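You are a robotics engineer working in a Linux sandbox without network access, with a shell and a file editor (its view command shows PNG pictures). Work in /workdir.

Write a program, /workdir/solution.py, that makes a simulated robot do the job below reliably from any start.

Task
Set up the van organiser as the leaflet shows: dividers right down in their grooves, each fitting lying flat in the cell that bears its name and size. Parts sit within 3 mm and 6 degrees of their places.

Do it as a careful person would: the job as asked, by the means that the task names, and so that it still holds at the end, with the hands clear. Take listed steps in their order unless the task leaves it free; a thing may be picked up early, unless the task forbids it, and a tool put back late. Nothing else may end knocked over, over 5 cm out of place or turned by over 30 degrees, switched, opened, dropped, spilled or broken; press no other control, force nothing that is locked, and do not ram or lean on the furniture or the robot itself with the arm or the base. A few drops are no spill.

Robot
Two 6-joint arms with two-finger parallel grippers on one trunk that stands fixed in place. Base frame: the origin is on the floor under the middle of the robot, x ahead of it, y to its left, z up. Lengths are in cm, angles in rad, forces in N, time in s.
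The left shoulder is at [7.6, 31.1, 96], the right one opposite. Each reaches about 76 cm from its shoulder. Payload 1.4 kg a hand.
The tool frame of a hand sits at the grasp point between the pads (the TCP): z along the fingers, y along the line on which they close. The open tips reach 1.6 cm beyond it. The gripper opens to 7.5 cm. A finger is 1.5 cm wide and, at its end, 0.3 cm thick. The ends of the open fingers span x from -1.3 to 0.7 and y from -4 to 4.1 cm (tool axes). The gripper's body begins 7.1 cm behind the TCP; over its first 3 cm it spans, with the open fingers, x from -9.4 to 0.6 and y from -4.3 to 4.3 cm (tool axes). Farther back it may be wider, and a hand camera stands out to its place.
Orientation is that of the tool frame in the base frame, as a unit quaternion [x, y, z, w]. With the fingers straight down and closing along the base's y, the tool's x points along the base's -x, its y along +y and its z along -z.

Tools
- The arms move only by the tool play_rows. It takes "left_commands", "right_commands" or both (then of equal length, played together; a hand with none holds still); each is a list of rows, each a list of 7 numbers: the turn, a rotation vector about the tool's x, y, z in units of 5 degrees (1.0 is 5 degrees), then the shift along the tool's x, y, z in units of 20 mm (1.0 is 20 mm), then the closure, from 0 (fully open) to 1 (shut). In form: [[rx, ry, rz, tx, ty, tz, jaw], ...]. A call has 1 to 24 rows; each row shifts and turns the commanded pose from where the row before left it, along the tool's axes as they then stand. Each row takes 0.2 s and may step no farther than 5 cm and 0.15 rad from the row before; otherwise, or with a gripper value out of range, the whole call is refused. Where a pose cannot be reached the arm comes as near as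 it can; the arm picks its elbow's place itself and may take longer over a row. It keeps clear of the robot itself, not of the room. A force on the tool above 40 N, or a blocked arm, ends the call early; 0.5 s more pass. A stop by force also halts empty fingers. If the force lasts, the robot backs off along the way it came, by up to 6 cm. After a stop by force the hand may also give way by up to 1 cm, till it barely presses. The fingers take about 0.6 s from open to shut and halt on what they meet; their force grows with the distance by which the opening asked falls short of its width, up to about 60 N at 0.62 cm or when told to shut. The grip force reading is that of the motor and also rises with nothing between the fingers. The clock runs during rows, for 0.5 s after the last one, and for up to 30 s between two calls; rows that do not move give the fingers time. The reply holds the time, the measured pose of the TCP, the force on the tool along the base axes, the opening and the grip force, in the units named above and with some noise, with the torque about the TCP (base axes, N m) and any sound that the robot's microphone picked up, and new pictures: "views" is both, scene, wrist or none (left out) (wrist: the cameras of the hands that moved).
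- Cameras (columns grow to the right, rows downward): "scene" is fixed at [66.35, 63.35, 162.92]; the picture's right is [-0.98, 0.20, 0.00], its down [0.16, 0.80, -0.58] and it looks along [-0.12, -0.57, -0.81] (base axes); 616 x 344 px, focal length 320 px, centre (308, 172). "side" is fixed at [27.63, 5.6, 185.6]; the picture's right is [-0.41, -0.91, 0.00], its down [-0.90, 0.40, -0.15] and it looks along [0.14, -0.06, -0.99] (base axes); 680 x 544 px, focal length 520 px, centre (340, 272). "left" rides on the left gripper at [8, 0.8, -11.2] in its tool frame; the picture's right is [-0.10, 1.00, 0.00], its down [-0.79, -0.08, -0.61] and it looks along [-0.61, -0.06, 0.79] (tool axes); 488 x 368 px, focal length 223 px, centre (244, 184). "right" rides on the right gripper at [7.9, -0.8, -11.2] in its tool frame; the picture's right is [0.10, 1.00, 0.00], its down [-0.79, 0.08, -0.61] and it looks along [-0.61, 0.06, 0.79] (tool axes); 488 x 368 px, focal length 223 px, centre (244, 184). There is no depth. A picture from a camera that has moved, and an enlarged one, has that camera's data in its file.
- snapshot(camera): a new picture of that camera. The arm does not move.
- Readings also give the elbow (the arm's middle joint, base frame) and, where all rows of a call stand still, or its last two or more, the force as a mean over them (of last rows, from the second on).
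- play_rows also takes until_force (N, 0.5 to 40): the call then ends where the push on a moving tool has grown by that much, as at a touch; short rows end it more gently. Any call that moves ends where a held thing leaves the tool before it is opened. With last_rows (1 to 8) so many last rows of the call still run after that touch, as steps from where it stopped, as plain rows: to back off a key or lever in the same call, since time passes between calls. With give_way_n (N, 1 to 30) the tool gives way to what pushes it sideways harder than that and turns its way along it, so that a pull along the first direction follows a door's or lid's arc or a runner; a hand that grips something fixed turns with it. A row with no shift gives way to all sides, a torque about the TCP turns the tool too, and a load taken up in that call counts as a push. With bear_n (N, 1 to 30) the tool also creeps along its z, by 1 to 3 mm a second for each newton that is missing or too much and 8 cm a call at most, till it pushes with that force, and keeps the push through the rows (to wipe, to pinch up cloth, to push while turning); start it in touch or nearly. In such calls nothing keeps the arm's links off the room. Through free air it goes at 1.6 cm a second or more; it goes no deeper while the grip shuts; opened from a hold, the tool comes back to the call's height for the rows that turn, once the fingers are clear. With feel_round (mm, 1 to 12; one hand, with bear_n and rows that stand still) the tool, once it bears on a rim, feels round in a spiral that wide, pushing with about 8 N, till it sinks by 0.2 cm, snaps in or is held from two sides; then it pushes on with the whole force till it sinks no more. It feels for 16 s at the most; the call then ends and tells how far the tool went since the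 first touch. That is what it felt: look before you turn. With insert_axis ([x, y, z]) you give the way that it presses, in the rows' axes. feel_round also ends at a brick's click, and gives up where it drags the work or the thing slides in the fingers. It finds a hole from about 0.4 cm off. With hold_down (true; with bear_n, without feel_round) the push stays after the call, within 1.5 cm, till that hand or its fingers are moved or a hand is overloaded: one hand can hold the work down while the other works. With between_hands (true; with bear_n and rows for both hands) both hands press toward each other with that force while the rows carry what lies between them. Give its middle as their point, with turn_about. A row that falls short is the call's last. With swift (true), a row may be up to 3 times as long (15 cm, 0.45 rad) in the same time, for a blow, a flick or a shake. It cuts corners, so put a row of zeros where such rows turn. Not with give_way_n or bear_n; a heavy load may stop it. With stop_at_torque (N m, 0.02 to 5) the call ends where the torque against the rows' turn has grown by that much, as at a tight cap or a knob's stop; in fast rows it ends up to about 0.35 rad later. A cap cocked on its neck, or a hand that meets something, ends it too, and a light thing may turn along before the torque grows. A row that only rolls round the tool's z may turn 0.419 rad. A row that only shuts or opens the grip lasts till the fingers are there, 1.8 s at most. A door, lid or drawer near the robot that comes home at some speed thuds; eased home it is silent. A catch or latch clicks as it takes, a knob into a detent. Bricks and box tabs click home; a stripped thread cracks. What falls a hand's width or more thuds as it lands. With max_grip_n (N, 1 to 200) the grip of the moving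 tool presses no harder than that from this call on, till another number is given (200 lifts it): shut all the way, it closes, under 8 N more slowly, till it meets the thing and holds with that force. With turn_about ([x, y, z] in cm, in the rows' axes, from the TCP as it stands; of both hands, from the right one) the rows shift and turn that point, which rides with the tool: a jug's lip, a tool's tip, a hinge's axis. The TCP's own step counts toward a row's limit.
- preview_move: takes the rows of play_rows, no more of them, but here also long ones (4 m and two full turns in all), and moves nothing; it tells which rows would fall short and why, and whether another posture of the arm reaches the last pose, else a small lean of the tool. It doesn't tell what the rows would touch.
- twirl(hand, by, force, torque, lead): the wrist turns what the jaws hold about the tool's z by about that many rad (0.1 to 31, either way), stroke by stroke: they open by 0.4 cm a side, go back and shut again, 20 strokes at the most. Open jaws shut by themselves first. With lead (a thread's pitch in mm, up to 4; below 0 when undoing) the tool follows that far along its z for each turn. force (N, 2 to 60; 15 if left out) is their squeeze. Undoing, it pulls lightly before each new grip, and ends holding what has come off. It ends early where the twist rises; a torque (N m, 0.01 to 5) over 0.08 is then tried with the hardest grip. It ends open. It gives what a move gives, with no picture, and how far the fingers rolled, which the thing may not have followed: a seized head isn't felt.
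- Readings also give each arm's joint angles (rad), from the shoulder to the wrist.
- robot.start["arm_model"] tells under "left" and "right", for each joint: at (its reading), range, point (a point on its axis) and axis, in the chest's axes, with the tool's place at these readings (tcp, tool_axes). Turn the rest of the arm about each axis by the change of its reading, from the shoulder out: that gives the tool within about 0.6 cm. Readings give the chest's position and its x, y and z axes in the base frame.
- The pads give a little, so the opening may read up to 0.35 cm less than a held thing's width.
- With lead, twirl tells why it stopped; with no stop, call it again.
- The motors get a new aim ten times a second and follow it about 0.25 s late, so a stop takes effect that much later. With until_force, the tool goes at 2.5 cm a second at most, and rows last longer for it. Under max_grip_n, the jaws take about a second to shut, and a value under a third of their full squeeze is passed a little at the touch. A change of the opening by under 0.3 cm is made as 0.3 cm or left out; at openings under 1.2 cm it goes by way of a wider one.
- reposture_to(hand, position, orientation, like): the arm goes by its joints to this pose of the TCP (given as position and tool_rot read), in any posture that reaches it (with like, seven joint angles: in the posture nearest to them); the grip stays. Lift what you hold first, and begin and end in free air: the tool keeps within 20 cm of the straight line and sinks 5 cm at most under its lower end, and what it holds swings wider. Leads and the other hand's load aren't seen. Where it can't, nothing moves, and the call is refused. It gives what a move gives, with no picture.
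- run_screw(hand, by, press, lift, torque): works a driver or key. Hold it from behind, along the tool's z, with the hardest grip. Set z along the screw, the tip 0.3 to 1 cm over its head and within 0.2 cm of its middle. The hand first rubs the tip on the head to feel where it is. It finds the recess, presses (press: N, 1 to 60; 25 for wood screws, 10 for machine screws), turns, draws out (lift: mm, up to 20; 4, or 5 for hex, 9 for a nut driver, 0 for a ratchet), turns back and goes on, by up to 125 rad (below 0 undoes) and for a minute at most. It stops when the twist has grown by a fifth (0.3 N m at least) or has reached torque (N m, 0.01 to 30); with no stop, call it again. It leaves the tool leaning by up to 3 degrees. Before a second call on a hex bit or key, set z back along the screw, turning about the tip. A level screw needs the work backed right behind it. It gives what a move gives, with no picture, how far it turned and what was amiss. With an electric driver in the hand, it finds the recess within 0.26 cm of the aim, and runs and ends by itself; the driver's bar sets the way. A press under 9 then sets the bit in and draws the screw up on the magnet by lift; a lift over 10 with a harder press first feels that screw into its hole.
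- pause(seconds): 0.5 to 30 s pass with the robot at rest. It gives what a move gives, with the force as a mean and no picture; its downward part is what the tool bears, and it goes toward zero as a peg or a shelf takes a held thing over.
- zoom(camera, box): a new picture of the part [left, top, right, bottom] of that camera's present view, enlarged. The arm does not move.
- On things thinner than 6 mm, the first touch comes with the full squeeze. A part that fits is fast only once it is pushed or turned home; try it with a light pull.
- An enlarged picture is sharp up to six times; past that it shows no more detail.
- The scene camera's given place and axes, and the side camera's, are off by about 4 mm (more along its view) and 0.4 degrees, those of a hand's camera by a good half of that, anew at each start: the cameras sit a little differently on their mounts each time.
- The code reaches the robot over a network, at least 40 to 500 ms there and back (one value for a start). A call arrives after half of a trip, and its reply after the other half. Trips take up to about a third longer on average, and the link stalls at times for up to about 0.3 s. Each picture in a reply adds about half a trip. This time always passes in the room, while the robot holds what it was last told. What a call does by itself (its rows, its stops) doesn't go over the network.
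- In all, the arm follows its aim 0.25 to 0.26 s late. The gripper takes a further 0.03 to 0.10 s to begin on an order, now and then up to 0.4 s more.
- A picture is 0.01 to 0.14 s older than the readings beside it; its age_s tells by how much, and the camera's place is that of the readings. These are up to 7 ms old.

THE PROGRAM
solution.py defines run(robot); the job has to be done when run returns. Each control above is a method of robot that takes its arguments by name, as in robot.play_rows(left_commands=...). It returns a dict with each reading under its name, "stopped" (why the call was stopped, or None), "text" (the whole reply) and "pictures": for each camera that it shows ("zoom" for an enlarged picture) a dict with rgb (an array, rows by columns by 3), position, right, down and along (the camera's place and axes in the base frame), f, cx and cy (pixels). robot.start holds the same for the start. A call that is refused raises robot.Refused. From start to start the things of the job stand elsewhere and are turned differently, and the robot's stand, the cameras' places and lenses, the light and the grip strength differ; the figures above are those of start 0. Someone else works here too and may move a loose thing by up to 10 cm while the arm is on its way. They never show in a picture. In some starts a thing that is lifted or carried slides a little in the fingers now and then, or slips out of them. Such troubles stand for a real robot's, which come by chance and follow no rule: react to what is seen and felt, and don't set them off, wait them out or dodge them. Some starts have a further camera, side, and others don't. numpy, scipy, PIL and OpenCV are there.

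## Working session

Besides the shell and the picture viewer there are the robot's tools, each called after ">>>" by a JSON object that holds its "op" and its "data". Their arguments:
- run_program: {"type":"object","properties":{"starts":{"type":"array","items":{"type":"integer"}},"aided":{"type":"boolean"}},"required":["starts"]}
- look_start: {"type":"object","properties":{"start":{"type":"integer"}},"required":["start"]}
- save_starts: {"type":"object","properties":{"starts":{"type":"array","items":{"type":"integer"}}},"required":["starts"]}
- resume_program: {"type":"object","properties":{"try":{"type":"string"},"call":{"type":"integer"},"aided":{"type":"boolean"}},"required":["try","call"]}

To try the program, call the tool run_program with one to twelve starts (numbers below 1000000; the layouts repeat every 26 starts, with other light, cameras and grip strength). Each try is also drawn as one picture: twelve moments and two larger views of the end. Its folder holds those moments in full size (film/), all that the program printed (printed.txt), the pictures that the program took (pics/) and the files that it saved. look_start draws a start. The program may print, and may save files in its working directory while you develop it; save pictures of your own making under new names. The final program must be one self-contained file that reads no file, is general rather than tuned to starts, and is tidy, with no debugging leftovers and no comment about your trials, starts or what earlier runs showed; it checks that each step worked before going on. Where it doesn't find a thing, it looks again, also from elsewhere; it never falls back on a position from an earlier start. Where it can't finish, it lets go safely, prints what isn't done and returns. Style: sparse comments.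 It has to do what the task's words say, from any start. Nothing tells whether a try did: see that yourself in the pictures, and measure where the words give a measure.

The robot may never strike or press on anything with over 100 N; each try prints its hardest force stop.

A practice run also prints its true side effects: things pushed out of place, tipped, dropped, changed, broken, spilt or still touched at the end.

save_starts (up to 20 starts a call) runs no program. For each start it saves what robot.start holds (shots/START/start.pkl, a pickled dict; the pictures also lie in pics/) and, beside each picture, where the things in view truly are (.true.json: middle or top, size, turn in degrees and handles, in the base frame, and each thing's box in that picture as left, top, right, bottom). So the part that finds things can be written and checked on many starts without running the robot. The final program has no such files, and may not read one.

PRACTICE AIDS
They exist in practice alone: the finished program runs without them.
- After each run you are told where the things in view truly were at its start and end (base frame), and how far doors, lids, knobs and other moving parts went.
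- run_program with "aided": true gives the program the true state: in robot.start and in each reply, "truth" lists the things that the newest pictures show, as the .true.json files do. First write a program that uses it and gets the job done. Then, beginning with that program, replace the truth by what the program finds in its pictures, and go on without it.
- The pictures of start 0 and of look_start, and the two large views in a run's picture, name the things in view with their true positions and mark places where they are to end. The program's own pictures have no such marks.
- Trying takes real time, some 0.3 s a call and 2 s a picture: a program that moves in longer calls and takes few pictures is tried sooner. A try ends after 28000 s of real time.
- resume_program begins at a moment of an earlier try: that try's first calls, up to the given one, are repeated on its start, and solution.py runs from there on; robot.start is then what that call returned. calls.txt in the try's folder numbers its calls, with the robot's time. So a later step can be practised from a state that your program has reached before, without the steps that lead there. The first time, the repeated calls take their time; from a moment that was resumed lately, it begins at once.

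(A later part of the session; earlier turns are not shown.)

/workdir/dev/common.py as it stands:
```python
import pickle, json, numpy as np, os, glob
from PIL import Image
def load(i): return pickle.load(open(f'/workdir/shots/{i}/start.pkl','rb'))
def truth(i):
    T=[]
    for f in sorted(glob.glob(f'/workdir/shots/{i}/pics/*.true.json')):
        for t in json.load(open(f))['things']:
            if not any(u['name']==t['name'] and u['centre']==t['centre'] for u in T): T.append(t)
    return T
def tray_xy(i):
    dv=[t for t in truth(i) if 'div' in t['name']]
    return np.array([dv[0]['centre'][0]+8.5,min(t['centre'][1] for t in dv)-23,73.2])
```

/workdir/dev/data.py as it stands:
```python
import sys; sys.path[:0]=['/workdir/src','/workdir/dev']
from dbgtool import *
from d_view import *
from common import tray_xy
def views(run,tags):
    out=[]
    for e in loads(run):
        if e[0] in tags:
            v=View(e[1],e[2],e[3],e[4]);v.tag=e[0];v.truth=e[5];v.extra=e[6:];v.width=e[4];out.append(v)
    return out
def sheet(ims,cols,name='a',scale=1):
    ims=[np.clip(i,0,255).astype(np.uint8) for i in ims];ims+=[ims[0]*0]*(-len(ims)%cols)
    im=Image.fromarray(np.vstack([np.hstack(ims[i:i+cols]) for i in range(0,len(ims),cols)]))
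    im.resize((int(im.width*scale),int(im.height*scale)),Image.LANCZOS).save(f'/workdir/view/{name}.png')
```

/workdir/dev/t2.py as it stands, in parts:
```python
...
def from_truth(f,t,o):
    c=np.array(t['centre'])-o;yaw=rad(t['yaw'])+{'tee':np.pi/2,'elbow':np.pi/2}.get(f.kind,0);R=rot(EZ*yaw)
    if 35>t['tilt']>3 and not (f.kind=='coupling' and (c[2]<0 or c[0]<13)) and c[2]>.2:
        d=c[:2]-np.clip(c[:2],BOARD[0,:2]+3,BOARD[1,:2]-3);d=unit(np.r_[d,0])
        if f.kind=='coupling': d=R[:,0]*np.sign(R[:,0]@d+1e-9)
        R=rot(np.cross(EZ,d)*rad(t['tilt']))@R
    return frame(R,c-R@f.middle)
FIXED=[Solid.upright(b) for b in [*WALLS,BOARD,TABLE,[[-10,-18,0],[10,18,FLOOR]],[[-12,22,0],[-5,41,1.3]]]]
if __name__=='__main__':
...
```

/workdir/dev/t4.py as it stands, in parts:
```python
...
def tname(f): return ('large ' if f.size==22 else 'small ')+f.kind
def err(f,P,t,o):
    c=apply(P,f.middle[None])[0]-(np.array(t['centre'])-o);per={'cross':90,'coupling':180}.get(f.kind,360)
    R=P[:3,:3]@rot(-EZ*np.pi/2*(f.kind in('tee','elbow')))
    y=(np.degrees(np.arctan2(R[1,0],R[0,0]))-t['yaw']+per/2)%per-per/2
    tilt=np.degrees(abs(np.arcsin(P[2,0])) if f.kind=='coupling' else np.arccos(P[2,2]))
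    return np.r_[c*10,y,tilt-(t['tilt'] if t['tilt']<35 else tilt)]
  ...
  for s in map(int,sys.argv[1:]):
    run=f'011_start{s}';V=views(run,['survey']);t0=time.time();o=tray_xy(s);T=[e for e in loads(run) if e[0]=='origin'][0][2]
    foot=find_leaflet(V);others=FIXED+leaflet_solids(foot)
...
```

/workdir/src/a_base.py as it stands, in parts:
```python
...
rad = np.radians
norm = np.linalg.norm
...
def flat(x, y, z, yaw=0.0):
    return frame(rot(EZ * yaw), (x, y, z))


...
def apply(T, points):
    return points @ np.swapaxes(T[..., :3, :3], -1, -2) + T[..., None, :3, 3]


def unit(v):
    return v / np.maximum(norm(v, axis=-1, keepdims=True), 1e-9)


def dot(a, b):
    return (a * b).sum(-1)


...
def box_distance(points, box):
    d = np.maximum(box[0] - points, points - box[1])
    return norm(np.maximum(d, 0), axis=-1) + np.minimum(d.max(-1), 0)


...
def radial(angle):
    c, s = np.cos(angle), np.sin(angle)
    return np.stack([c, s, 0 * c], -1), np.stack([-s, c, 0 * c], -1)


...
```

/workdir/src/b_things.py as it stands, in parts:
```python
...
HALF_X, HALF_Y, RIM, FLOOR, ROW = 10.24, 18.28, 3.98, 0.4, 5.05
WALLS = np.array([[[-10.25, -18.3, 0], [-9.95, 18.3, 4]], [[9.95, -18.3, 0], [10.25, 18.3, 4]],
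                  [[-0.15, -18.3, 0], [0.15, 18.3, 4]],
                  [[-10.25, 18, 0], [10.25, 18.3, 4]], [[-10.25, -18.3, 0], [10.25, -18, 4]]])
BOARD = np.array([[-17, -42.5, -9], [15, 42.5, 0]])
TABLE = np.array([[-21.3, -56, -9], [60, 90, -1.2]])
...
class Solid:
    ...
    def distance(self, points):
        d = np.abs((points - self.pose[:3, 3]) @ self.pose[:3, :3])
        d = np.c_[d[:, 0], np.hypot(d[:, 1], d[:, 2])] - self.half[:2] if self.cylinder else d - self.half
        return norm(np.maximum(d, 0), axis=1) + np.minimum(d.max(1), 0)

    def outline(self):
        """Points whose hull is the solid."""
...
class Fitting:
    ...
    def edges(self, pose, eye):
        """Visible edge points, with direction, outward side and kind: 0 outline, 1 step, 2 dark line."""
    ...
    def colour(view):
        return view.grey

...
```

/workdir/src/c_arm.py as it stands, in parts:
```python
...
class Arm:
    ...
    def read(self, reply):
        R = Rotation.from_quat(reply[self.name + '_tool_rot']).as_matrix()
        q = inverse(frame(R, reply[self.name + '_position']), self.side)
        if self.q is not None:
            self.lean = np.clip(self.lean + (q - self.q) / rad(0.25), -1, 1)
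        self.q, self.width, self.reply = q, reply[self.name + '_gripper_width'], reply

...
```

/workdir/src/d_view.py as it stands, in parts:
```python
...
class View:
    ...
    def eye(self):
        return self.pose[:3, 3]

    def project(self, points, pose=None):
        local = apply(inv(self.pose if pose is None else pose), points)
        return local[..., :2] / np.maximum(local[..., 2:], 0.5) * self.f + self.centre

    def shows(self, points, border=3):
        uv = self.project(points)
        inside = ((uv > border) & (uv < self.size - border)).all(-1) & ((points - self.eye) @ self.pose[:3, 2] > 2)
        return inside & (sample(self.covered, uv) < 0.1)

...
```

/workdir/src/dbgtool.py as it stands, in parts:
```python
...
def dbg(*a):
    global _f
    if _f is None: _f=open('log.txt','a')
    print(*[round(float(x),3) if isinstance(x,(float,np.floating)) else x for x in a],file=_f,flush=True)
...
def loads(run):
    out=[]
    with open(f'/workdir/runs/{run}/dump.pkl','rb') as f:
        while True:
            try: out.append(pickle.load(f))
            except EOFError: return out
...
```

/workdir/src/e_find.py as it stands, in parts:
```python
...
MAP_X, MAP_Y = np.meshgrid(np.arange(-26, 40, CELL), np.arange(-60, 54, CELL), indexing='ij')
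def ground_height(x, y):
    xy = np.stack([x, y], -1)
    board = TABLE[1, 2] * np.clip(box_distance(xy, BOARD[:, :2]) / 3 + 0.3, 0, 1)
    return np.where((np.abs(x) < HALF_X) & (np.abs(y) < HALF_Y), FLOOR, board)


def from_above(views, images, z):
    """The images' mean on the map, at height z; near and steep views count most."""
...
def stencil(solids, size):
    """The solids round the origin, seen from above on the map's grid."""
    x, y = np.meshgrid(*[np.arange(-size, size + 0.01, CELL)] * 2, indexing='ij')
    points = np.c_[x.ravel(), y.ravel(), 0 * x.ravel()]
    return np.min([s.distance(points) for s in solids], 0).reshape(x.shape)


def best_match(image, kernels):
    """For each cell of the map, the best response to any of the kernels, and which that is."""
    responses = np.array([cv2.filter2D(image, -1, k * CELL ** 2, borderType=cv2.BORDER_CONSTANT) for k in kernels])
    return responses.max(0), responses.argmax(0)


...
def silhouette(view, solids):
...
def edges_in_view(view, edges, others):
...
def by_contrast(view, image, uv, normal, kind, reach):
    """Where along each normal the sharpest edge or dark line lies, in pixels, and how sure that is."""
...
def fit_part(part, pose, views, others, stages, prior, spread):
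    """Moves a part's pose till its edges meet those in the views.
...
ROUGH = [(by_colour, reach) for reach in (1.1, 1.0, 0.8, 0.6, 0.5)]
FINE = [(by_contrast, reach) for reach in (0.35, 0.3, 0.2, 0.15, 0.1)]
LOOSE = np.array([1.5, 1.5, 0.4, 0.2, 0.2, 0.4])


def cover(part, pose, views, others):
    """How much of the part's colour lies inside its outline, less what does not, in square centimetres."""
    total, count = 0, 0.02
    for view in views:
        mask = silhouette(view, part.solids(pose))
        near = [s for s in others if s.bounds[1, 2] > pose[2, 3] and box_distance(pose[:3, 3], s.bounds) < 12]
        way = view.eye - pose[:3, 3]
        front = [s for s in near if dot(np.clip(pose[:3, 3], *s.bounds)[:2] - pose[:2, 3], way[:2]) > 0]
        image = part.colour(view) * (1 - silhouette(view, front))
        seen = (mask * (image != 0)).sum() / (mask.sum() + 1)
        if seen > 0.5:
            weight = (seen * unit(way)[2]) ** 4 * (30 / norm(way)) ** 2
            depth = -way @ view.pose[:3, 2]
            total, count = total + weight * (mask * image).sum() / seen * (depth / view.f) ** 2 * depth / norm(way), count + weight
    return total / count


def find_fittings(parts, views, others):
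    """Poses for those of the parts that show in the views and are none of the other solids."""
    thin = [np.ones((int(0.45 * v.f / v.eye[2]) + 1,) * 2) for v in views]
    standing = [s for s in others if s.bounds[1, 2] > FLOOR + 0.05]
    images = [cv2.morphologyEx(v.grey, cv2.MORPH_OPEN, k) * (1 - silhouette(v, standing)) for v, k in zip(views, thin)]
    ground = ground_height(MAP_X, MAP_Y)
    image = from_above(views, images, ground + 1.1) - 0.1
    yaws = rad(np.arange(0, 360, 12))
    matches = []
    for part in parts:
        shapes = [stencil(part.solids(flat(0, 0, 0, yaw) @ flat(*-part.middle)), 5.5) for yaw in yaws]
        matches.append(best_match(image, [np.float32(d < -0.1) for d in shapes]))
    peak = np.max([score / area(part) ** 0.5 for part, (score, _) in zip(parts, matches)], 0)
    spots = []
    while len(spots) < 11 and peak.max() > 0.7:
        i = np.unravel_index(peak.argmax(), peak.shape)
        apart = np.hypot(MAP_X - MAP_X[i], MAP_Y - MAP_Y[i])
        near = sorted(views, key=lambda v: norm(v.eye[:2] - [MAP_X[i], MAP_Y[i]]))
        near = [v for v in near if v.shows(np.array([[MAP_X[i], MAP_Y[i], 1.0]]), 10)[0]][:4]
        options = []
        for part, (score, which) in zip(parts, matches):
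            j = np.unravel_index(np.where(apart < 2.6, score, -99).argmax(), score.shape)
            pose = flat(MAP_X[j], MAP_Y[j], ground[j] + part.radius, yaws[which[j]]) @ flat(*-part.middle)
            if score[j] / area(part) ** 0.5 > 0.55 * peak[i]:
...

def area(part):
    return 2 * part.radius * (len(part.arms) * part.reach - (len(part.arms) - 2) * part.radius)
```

View /workdir/view/a.png

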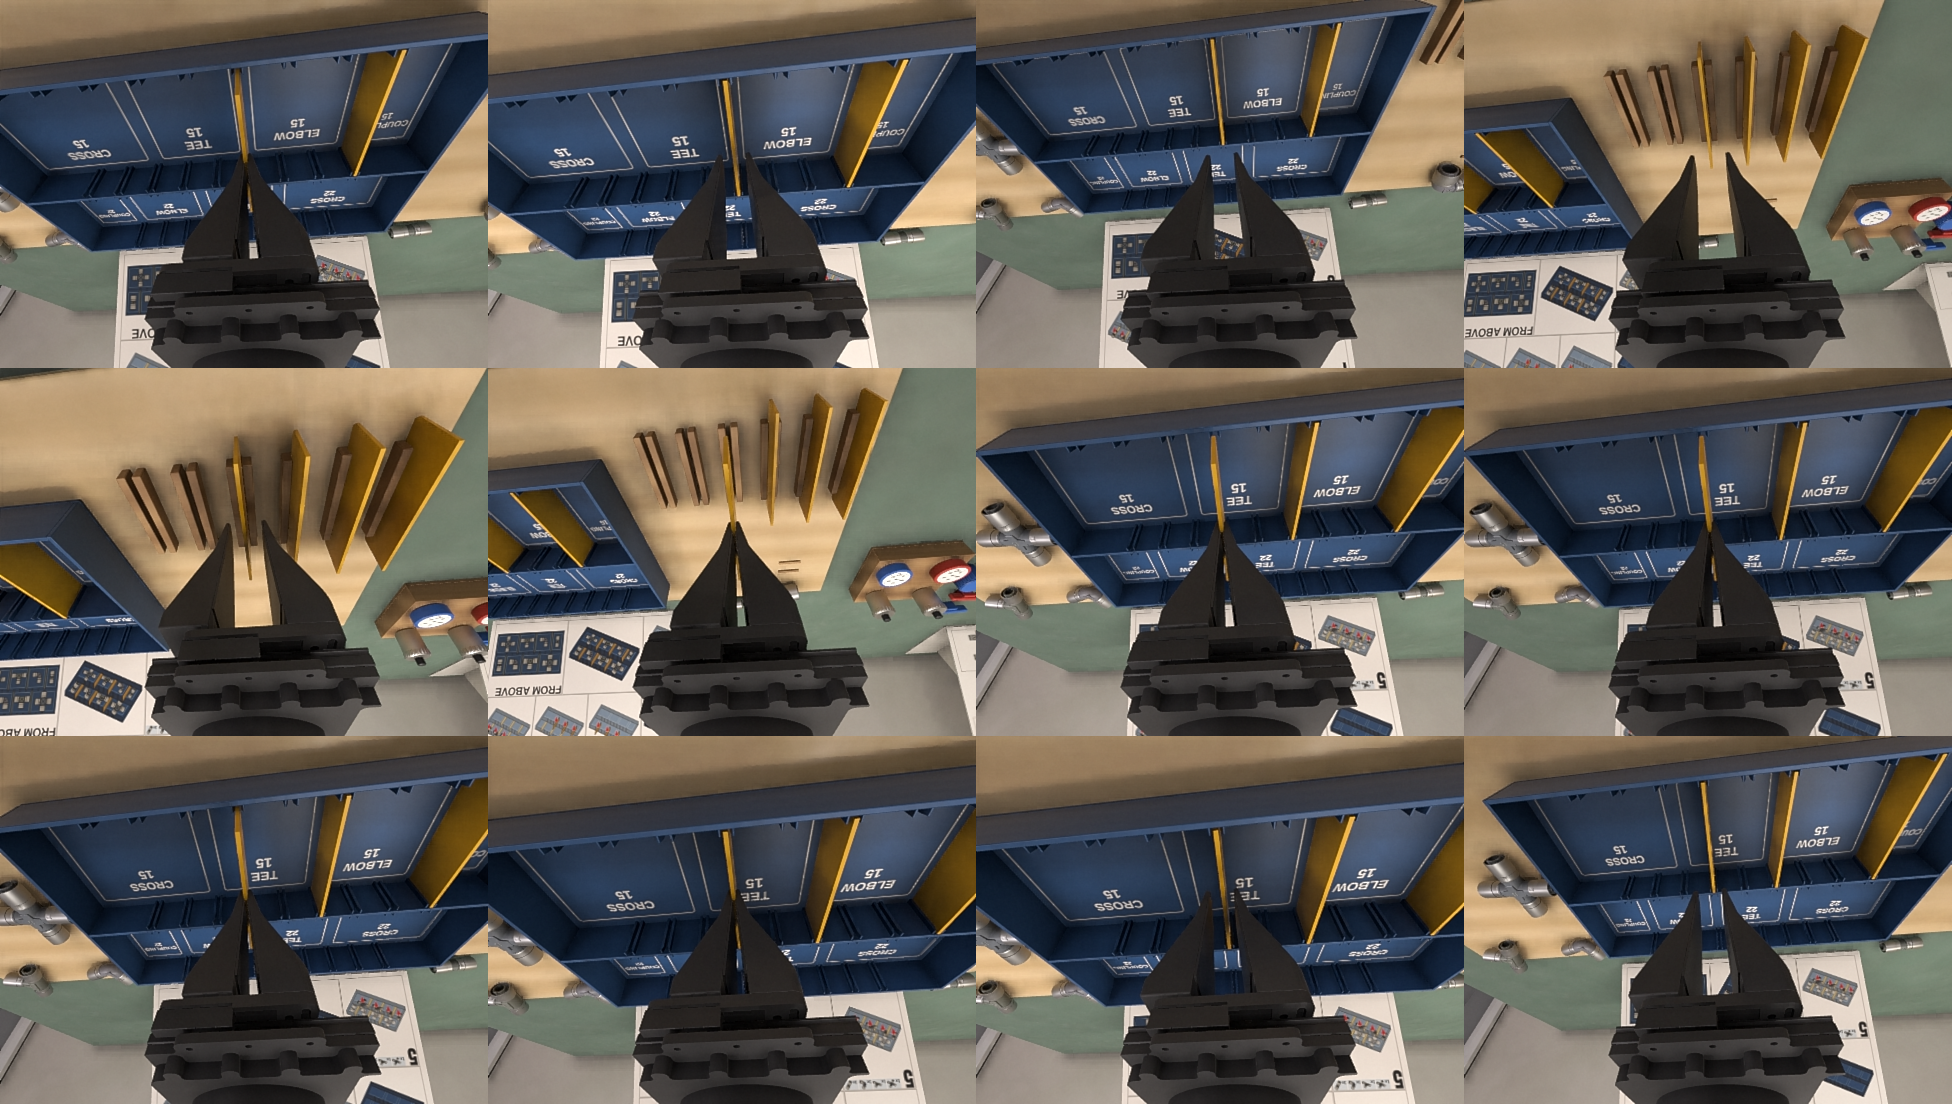

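```bash
cd /workdir/dev; python3 - <<'E'
p='/workdir/src/e_find.py';s=open(p).read()
a=s.index('def cover(');b=s.index('def area(')
s=s[:a]+'''def cover(part, pose, views, others):
    """The share of the part's outline that has its colour, less the share that hasn't, and how well it was seen."""
    total, count = 0, 1e-6
    solids = part.solids(pose)
    near = [s for s in others if s.bounds[1, 2] > pose[2, 3] and box_distance(pose[:3, 3], s.bounds) < 12]
    for view in views:
        mask = silhouette(view, solids)
        way = view.eye - pose[:3, 3]
        front = [s for s in near if dot(np.clip(pose[:3, 3], *s.bounds)[:2] - pose[:2, 3], way[:2]) > 0]
        image = part.colour(view) * (1 - silhouette(view, front))
        uv = view.project(np.vstack([s.outline() for s in solids]))
        seen = (mask * (image != 0)).sum() / (mask.sum() + 1)
        weight = (seen * ((uv > 0) & (uv < view.size)).all(1).mean()) ** 6 * unit(way)[2] ** 2 * (30 / norm(way)) ** 2
        total, count = total + weight * (mask * image).sum() / (seen * mask.sum() + 1), count + weight
    return total / count, count


def find_fittings(parts, views, others):
    """Poses for those of the parts that show in the views and are none of the other solids."""
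    thin = [np.ones((int(0.45 * v.f / v.eye[2]) + 1,) * 2) for v in views]
    standing = [s for s in others if s.bounds[1, 2] > FLOOR + 0.05]
    images = [cv2.morphologyEx(v.grey, cv2.MORPH_OPEN, k) * (1 - silhouette(v, standing)) for v, k in zip(views, thin)]
    ground = ground_height(MAP_X, MAP_Y)
    image = from_above(views, images, ground + 1.1) - 0.1
    yaws = rad(np.arange(0, 360, 12))
    matches = []
    for part in parts:
        shapes = [stencil(part.solids(flat(0, 0, 0, yaw) @ flat(*-part.middle)), 5.5) for yaw in yaws]
        matches.append(best_match(image, [np.float32(d < -0.1) for d in shapes]))
    peak = np.max([score / area(part) ** 0.5 for part, (score, _) in zip(parts, matches)], 0)
    spots, scores = [], []
    while len(spots) < len(parts) + 4 and peak.max() > 0.4:
        i = np.unravel_index(peak.argmax(), peak.shape)
        apart = np.hypot(MAP_X - MAP_X[i], MAP_Y - MAP_Y[i])
        near = best_views(views, np.array([MAP_X[i], MAP_Y[i], 1.0]), 3)
        poses, worth = [], []
        for part, (score, which) in zip(parts, matches):
            j = np.unravel_index(np.where(apart < 2.6, score, -99).argmax(), score.shape)
            pose = flat(MAP_X[j], MAP_Y[j], ground[j] + part.radius, yaws[which[j]]) @ flat(*-part.middle)
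            share = 0
            if score[j] / area(part) ** 0.5 > 0.55 * peak[i]:
                fits = [fit_part(part, pose, [v], standing, ROUGH, pose, SLID)[0] for v in near]
                covers = np.array([cover(part, p, [v], standing) for p, v in zip(fits, near)]).reshape(-1, 2)
                share = covers[:, 0] @ covers[:, 1] / (covers[:, 1].sum() + 0.003)
                pose = fits[covers[:, 1].argmax()] if fits else pose
            poses.append(pose)
            worth.append((share - 0.2) * area(part))
        k = np.argmax(worth)
        middle = apply(poses[k], parts[k].middle[None])[0]
        same = [n for n, (other, _) in enumerate(spots) if norm(other - middle) < 2.6]
        if not same:
            spots.append((middle, poses))
            scores.append(worth)
        cells = np.c_[MAP_X[apart < 9], MAP_Y[apart < 9], 0 * apart[apart < 9] + middle[2]]
        peak[apart < 9] *= np.min([s.distance(cells) for s in parts[k].solids(poses[k])], 0) > 1.2
        peak[apart < 3] = 0
    scores = np.reshape(scores, (-1, len(parts)))
    dbg('spots', np.c_[np.reshape([m for m, _ in spots], (-1, 3)), scores].round(1))  #DBG
    return {parts[k]: spots[i][1][k] for i, k in zip(*linear_sum_assignment(-scores.clip(0))) if scores[i, k] > 0}


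def best_views(views, point, count):
    ring = point + 4.0 * radial(np.arange(8) * np.pi / 4)[0]
    worth = np.array([v.shows(ring).mean() ** 4 * unit(v.eye - point)[2] ** 2 / norm(v.eye - point) ** 2 for v in views])
    return [views[i] for i in np.argsort(-worth)[:count] if worth[i] > 0.1 * worth.max()]


'''+s[b:]
s=s.replace("LOOSE = np.array([1.5, 1.5, 0.4, 0.2, 0.2, 0.4])","SLID = np.array([1.5, 1.5, 0.03, 0.02, 0.02, 0.4])\nLOOSE = np.array([1.5, 1.5, 0.4, 0.2, 0.2, 0.4])")
open(p,'w').write(s)
p='/workdir/src/b_things.py';s=open(p).read()
s=s.replace("RACK = ","NEIGHBOURS = np.array([[5.5, 47.5, -2], [60, 90, 5]])\nRACK = ")
open(p,'w').write(s)
p='/workdir/dev/t2.py';s=open(p).read()
s=s.replace("[*WALLS,BOARD,TABLE,","[*WALLS,BOARD,TABLE,NEIGHBOURS,")
open(p,'w').write(s)
E
rm -f log.txt; python3 t4.py 0 2 4 9 12 25; cat log.txt | head -70
```

```text
0 time 12 [20.5 -1.5]
  cross 22     [ 0.  -0.2  0.1 -1.1  0.1]  [ 0.1 -0.5 -1.3  0.2  2.2] 0.66
  tee 22       [ -0.5  -0.3  -3.5   0.1 -18. ]  [ -0.1   0.2  -0.6   0.1 -12.9] 0.51
  elbow 22     [-2.3  3.6  0.1  0.6 -2. ]  [ 1.3  2.6 -0.9  0.1  0.9] 0.80
  coupling 22  [-4.2 -2.6  0.1 -1.5  0. ]  [-2.7 -2.  -2.3 -0.1  0.5] 0.64
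  cross 15     [ 2.3 -0.4 -0.3  0.3  0. ]  [ 0.  -0.1 -3.4 -0.1  0.6] 0.80
  tee 15       [ 2.1 -2.  -0.3  1.2 -1. ]  [ 4.8 -2.9 -2.4  0.1 -0.3] 0.75
  elbow 15     [ 2.8 -0.2 -0.3  1.   0.1]  [ 0.5 -1.3 -6.3 -0.5  2.2] 0.81
  coupling 15  [ -0.4  -0.4  -3.9  11.1 -24. ]  [  1.6  -0.6  -3.8   9.9 -23.4] 0.33
2 time 13 [17. -3.]
  cross 22     [-1.9 -0.  -0.5  0.4  0.1]  [-0.1 -0.4 -1.4 -0.6  1.8] 0.66
  tee 22       [ -7.7  -1.6  -4.5   2.8 -18.9]  [ -8.   -2.9  -1.8  -0.2 -17. ] 0.24
  elbow 22     [ 0.2  2.4  0.1 -3.   0. ]  [ 1.2 -0.8 -3.9 -0.3  3.8] 0.69
  coupling 22  [ -2.5  -5.4  -5.5   5.9 -22. ]  [ -1.1  -5.5  -6.9  -0.6 -22. ] 0.39
  cross 15     [-0.7 -0.2 -0.3  0.1  0.1]  [-0.  -0.3 -3.1 -0.1  1. ] 0.76
  tee 15       [-0.5 -0.8 -0.3 -1.   0. ]  [ 1.9 -1.5 -3.1 -0.4  1.7] 0.81
  elbow 15     [  0.7  -2.2  -2.8  -5.3 -27. ]  [ -1.7  -1.5  -3.6  -3.2 -25.7] 0.41
  coupling 15  [ 4.9  6.6 -0.2  1.2  0. ]  [ 6.   3.8 -2.6  0.8  0. ] 0.72
4 time 12 [20.   -8.25]
  cross 22     [-1.6 -2.9  0.1  0.1  0. ]  [-0.2 -0.5 -1.3  0.2  1.6] 0.60
  tee 22       [-0.5 -4.8  0.1  1.3  0. ]  [-0.9 -1.8 -3.3  0.2  2.1] 0.76
  elbow 22     [ 3.8  1.3  0.1 -4.5  0. ]  [ 1.4  1.4 -1.7 -1.7  5.5] 0.44
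  coupling 22  [-2.1 -2.6  0.1  0.7  0.1]  [-1.7 -2.3 -1.8  0.5  1.2] 0.72
  cross 15     [  0.1   0.2  -3.8   1.6 -19. ]  [-0.7  0.4 -4.2  2.1 -3.5] 0.70
  tee 15       [ 0.7 -4.4 -0.3  0.1  0. ]  [ 0.2 -2.  -2.4 -0.1  2.2] 0.77
  elbow 15     [  3.7  -3.5  -4.9  -9.1 -20.9]  [  4.8  -4.6  -4.2  -6.6 -19.4] 0.25
  coupling 15  [ 1.   0.3 -0.3  8.7  0. ]  [ 1.5 -0.5 -2.1  6.7  0. ] 0.39
9 time 12 [17.   0.5]
  cross 22     [-1.4 -1.7  0.1 -0.5  0.2]  [ 0.3  0.  -2.4  0.3  2.9] 0.65
  tee 22       [-0.7 -2.7  0.1  2.   0.1]  [-2.2 -1.2 -3.4 -0.2  1.7] 0.76
  elbow 22     [ 0.8 -0.5  0.1  6.8  0. ]  [ 0.7  1.  -3.   0.2  4.3] 0.80
  coupling 22  [ -1.4   3.8  -4.5  11.5 -23. ]  [ -3.    2.6  -4.5   8.4 -22.7] 0.28
  cross 15     [-0.  -5.9 -0.3 -0.3  0.1]  [ 0.6 -6.4 -2.8 -0.1  1.4] 0.31
  tee 15       [ 0.4 -0.1 -0.3 -0.1  0. ]  [ 1.8 -1.6 -1.2 -0.4  0.5] 0.71
  elbow 15     [-0.3 -3.9 -0.3  0.8  0.1]  [ 1.2 -2.3 -4.9  0.2  1.9] 0.90
  coupling 15  [ 1.  -1.3 -0.3  7.4  0. ]  [ 0.6  0.3 -0.8  4.3  1.2] 0.42
12 time 10 [18.75  5.75]
  cross 22     [ -0.3  -1.   -2.5  -5.9 -17.9]  [-0.3  0.2 -4.4 -2.4 -5.4] 0.61
  tee 22       [-0.  -3.5  0.1  0.6  0.1]  [ 1.4 -0.9 -2.6 -0.4  2.4] 0.82
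  elbow 22     [-257.4 -514.1  -11.9    1.7    0. ]  [-257.4 -514.1  -11.9    1.7    0. ] 0.00
  coupling 22  [-0.1 -1.2  0.1  0.8  0. ]  [ 0.4 -1.3 -1.6 -0.2  1. ] 0.69
  cross 15     [-0.2 -0.4 -0.3 -0.2  0.1]  [ 0.2 -0.3 -3.1 -0.5  1. ] 0.83
  tee 15       [ 1.7 -1.8 -0.2  0.9  0. ]  [ 1.1 -0.5 -3.3  0.5  2. ] 0.77
  elbow 15     [ -21.5  542.7   -0.2 -128.4    0. ]  [ -21.5  542.7   -0.2 -128.4    0. ] 0.00
  coupling 15  [ 1.4  0.3 -0.3  0.   0. ]  [ 1.9  0.8 -2.3  0.4  0. ] 0.90
25 time 10 [20.   1.5]
  cross 22     [-1.9 -2.2  0.1 -0.9  0. ]  [-0.6 -0.4 -0.8 -0.5  0.9] 0.61
  tee 22       [ 2.1 -3.3  0.1  0.2  0. ]  [ 1.6 -1.2 -2.3  0.2  1.2] 0.77
  elbow 22     [  0.9   2.8  -0.5  -2.5 -19.9]  [ -0.4   0.8  -1.7  -1.6 -15.2] 0.47
  coupling 22  [-1.1 -3.7  0.1  0.3  0. ]  [-1.3 -2.4 -0.2 -0.3  0. ] 0.60
  cross 15     [-0.8  0.1 -0.3 -0.3  0.2]  [ 0.1 -0.  -3.   0.   0.5] 0.83
  tee 15       [-0.5 -2.1 -0.3  0.1  0. ]  [ 0.5 -0.2 -2.5 -0.4  2.9] 0.74
  elbow 15     [ 3.  -1.2 -0.3  0.1  0. ]
  coupling 15  [-4.5  3.7 -0.3  4.   0. ]  [-2.1  3.9 -1.3  3.4  3.3] 0.53
leaflet 101.499 20.5 -1.5 5.0
spots [[-11.6 -26.    1.   20.3  17.7  13.8  11.4  20.5  14.8  10.8   8.1]
 [ -0.8 -25.5   1.    3.6   6.4   5.2   5.3  15.7  12.7   9.6   7.5]
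 [-18.7 -13.    0.4  10.3  19.5  14.   10.3  10.4  15.3  10.8   7.8]
 [ 13.6 -34.8   1.   -7.2   3.5   5.1   6.4   5.4  12.2   9.    7.3]
 [-13.6 -41.1   1.3  -7.2  -5.5   3.5   8.7  -5.4  -4.    6.1   8. ]
 [  5.2  34.4   1.   -7.2  -5.5  10.3   5.   -5.4   3.9  10.8   6.3]
 [  8.7 -23.6   1.   -7.2  -5.5   3.6   3.7  -5.4  -4.    9.6   3.9]
 [ 15.3  32.1   0.3  -7.2  -5.5  -4.   -3.   -5.4  -4.   -2.9   2.5]]
leaflet 97.031 17.0 -3.0 0.0
spots [[-16.2 -26.3   1.2  23.2  17.7  13.4  10.9  20.1  15.   11.1   7.9]
 [ -1.1 -25.5   1.    5.1   6.2   6.5   5.2  16.   12.6   9.9   7.8]
 [-18.6 -42.1   0.4   8.5  18.3  10.9  10.8   9.8  13.9  10.    7.7]
 [  8.4 -22.6   1.   -7.2   2.    3.3   4.7   1.9  10.6   7.8   6.5]
 [ 11.4  28.3   1.   -7.2  -5.5   9.5   5.   -5.4   3.8  10.8   7. ]
 [ 16.3 -33.    0.1  -7.2  -5.5   3.9   4.8  -5.4  -4.    8.3   5.3]
 [ -8.1 -43.8   0.4  -7.2  -5.5   3.4   8.   -5.4  -4.    5.4   7.6]
 [ 18.   39.   -0.2  -7.2  -5.5  -4.    2.   -5.4  -4.    1.1   6.7]]
leaflet 107.425 20.0 -8.25 -1.0
spots [[-14.6 -30.3   1.3  22.1  17.4  13.8  11.4  20.4  15.   10.8   8. ]
 [ -2.1 -41.    1.3   7.2  17.3  13.2  10.6  10.1  14.5  10.6   7.8]
 [-18.   -9.2   0.2  11.3  10.8   7.4   7.6  15.2  13.2  10.3   7.8]
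 [  9.6 -36.9   1.   -7.2   2.8   3.4   4.9   3.5  11.8   8.9   7.3]
 [ 12.   26.9   1.   -7.2  -5.5  10.3   6.6  -5.4   4.3  11.    6.3]
 [-10.  -41.2   1.3  -7.2  -5.5   4.1  10.1  -5.4  -4.    6.2   8.1]
 [ 16.7 -35.    0.   -7.2  -5.5   1.4   2.1  -5.4   1.5   6.7   4.1]
 [  9.7  32.9   1.   -7.2  -5.5  -4.   -3.1  -5.4  -4.   -2.9   1.3]
 [  9.8  39.8   1.   -7.2  -5.5  -1.3   0.1  -5.4  -4.    0.    0.5]]
leaflet 100.814 17.0 0.5 1.0
spots [[-13.1 -26.4   1.3  22.4  18.2  13.2  11.   20.   14.8  10.6   8.4]
 [  4.5 -39.3   1.    4.    6.4   6.4   6.5  15.7  12.8   8.9   7.3]
 [ -5.5 -38.    1.3  -7.2  14.6  12.6   9.8   8.3  14.5  10.1   7.9]
 [ 19.  -30.2  -0.2  -7.2   4.2   5.    2.9   5.   12.4   9.2   6.9]
 [  4.6  29.5   1.   -7.2  -5.5   9.    5.6  -5.4  -4.   10.9   6.1]
 [  9.3 -30.6   1.   -7.2  -5.5   0.2  -3.1  -5.4  -4.    7.3   2.3]
 [-18.2 -35.8   0.6  -7.2  -5.5   6.1   8.7  -5.4  -4.    6.1   7.3]
 [ 13.2  34.1   1.   -7.2  -5.5  -4.   -3.5  -5.4  -4.   -2.9   2.1]]
leaflet 100.941 18.75 5.75 -2.0
spots [[-17.4 -18.7   0.7  24.2  19.4  15.   11.9  20.2  14.2  10.    8.4]
 [ -2.4 -26.3   1.    3.9   6.2   6.3   5.4  15.4  12.5   9.8   7.4]
 [ -2.  -38.2   1.3   4.9  16.6  13.   10.2   9.2  14.5  10.5   8.1]
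 [ 12.5 -34.8   1.   -7.2   3.1   3.3   4.2   4.3  11.9   9.    6.6]
 [  5.4  31.6   1.   -7.2  -5.5   9.8   5.3  -5.4   2.6  10.5   6.5]
 [-12.3 -41.4   1.3  -7.2  -5.5   4.7   9.7  -5.4  -4.    5.8   7.9]
 [  7.5 -22.7   1.   -7.2  -5.5   3.5   3.1  -5.4   2.5   9.    3.7]
 [ 18.8  33.7  -0.2  -7.2  -5.5  -4.    1.2  -5.4  -4.   -0.6   6.5]
 [-19.8 -19.6   0.1  12.7   8.9  10.5  10.   11.8   9.   10.3   6.7]]
leaflet 107.358 20.0 1.5 3.0
spots [[-14.5 -32.2   1.3  23.2  18.4  13.9  11.4  20.   14.9  10.5   8.1]
 [ 10.  -40.4   1.3   8.5  17.7  14.1  10.8  10.4  15.   10.8   8.1]
 [ -1.1 -25.5   1.    2.6   5.2   5.2   5.2  14.2  11.4   8.4   6.8]
 [ 15.   28.5   0.5  -7.2  -2.7   7.7   2.5  -5.4   1.9   9.8   5.5]
 [  8.9 -23.7   1.   -7.2   1.4   2.8   3.2  -5.4   9.9   8.1   6.1]
 [-14.3 -48.3   0.1  -7.2  -5.5   4.1   9.   -5.4  -4.    5.4   8. ]
 [ 19.8 -26.8  -0.2  -7.2  -5.5   3.5   3.1  -5.4  -4.    9.7   3.3]
 [  7.   36.9   1.   -7.2  -5.5  -4.   -3.1  -5.4  -4.   -2.9   2.1]]
```

```bash
cd /workdir/dev; cat > t7.py <<'E'
from t4 import *
from t2 import from_truth
ims=[]
for s,names in ((9,['cross 22','tee 22','elbow 22','elbow 15']),(12,['coupling 22','cross 15','tee 15','coupling 15'])):
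    run=f'011_start{s}';o=tray_xy(s);T=[e for e in loads(run) if e[0]=='origin'][0][2]
    for v in views(run,['zoom']):
        if v.extra[0] in names:
            f=[f for f in F if f.name==v.extra[0]][0];P=from_truth(f,T[tname(f)],o)
            P,sh=fit_part(f,P,[v],[],FINE+FINE,P,np.array([.3,.3,.3,.01,.01,.08]));print(f.name,err(f,P,T[tname(f)],o).round(1),round(sh,2))
            c=v.project(apply(P,f.middle[None]))[0];k=2.2 if len(f.arms)>2 else 3.;M=np.float32([[k,0,320-k*c[0]],[0,k,320-k*c[1]]])
            im=cv2.warpAffine(v.rgb,M,(640,640),flags=cv2.INTER_CUBIC);pts,uv,n,kk=edges_in_view(v,f.edges(P,v.eye),[])
            for u,q in zip((uv-.5)@M[:,:2].T+M[:,2],kk): cv2.circle(im,tuple(int(x) for x in u*8),10,[(0,160,0),(255,0,255),(255,0,0)][int(q)],-1,cv2.LINE_AA,3)
            ims.append(im)
sheet(ims,4,'a',.78)
E
python3 t7.py
```

```text
tee 22 [-2.2 -1.2 -2.9 -0.3  0.1] 0.75
elbow 15 [ 1.2 -2.2 -4.5  0.3  0.1] 0.89
cross 22 [ 0.3  0.  -2.4  0.4  0. ] 0.64
elbow 22 [ 0.2  0.8 -0.5 -0.2  0.1] 0.6
coupling 22 [ 0.4 -1.2 -1.8 -0.3  0. ] 0.6
tee 15 [ 1.1 -0.5 -3.1  0.4  0.1] 0.72
cross 15 [ 0.2 -0.3 -3.1 -0.5  0. ] 0.85
coupling 15 [ 1.9  0.7 -2.2  0.3  0. ] 0.88
```

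View /workdir/view/a.png

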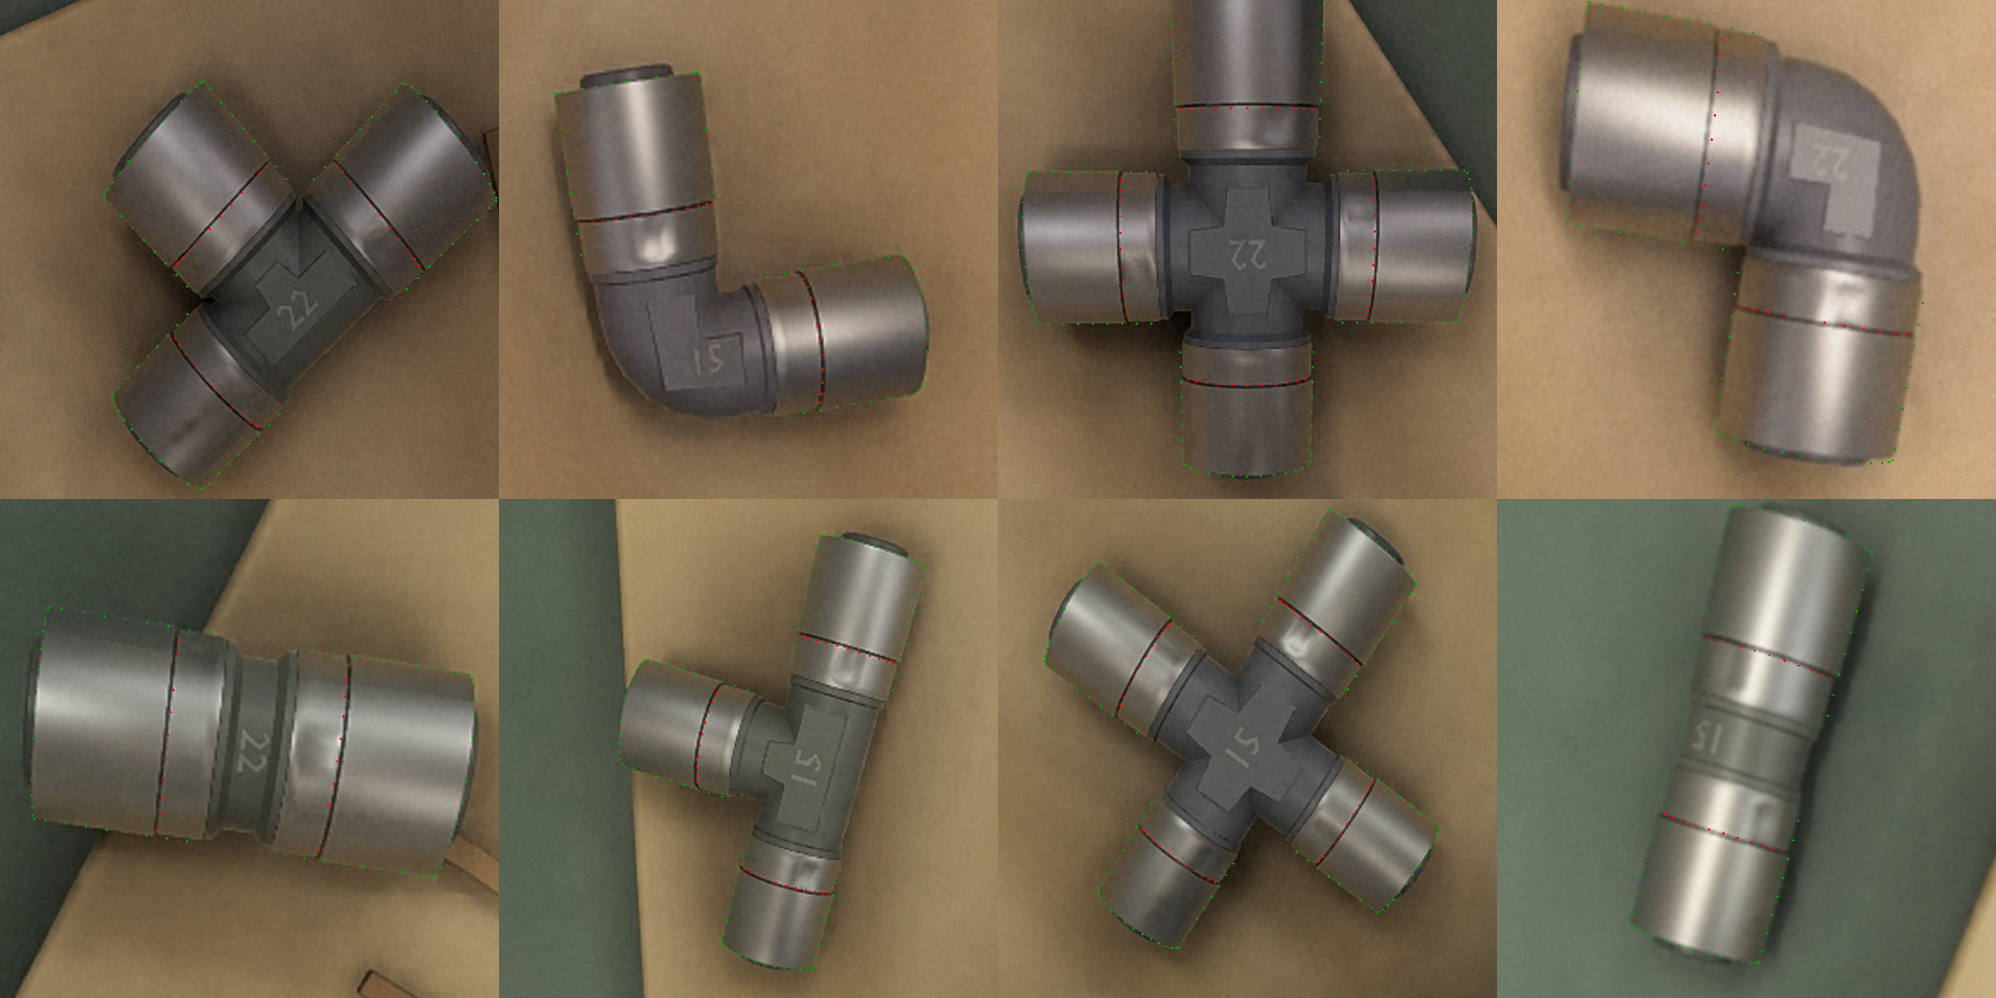

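```bash
cd /workdir/dev; cat > t8.py <<'E'
from t4 import *
from t2 import from_truth
D={}
for s in (0,2,4,9,12,25):
    run=f'011_start{s}';o=tray_xy(s);T=[e for e in loads(run) if e[0]=='origin'][0][2]
    for v in views(run,['zoom']):
        f=[f for f in F if f.name==v.extra[0]][0];t=T[tname(f)]
        if 3<t['tilt']<35: continue
        P=from_truth(f,t,o);P[2,3]=(0 if P[2,3]>.6 else -1.2)+f.radius
        D.setdefault(f.name,[]).append((v,P))
for f in F:
  for it in range(3):
    R=[]
    for v,P in D[f.name]:
        P,sh=fit_part(f,P,[v],[],ROUGH[3:]+FINE+FINE[-2:],P,np.array([.5,.5,.002,.002,.002,.08]))
        E=f.edges(P,v.eye);use=v.shows(E[0]);E=[e[use] for e in E];pts,uv,n,k=edges_in_view(v,E,[])
        sh_,sure=by_contrast(v,None,uv,n,k,4.)
        g=dot(v.project(pts+.01*E[2])-uv,n)/.01;d=sh_/g
        loc=apply(inv(P),pts);ax=np.abs(E[1]@P[:3,:3])[:,:2].max(1)>.9999
        cls=np.where(k==2,2,np.where(ax,0,1));ok=(sure>.5)&(np.abs(g)>.5*np.abs(g).max())
        R.append([np.median(d[ok&(cls==c)]) if (ok&(cls==c)).any() else 0 for c in range(3)]+[sh])
    R=np.array(R);m=np.median(R,0)
    f.radius+=m[0]*.7;f.sleeve=(f.sleeve[0],f.sleeve[1]+m[1]);f.ring+=m[2]
  print(f.name,len(R),'r %.3f outer %.3f ring %.3f reach %.2f'%(f.radius,f.sleeve[1],f.ring,f.reach),(R[:,:3].std(0)*10).round(2),R[:,3].round(2))
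E
python3 t8.py
```

```text
cross 22 5 r 1.294 outer 3.951 ring 2.286 reach 4.10 [0.07 0.12 0.07] [0.91 0.86 0.84 0.83 0.83]
tee 22 4 r 1.301 outer 3.755 ring 2.088 reach 3.92 [0.02 0.07 0.04] [0.82 0.86 0.89 0.85]
elbow 22 5 r 1.294 outer 3.686 ring 2.021 reach 3.82 [0.1  0.12 0.01] [0.76 0.66 0.83 0.87 0.89]
coupling 22 4 r 1.305 outer 2.808 ring 1.137 reach 2.95 [0.09 0.11 0.04] [0.82 0.81 0.81 0.81]
cross 15 5 r 0.963 outer 3.794 ring 2.282 reach 3.97 [0.06 0.02 0.01] [0.84 0.81 0.9  0.88 0.85]
tee 15 6 r 0.965 outer 3.594 ring 2.083 reach 3.75 [0.04 0.05 0.03] [0.86 0.86 0.85 0.72 0.85 0.85]
elbow 15 3 r 0.953 outer 3.572 ring 2.061 reach 3.75 [0.22 0.02 0.03] [0.69 0.82 0.65]
coupling 15 5 r 0.970 outer 2.653 ring 1.135 reach 2.80 [0.08 0.18 0.05] [0.8  0.37 0.78 0.89 0.83]
```

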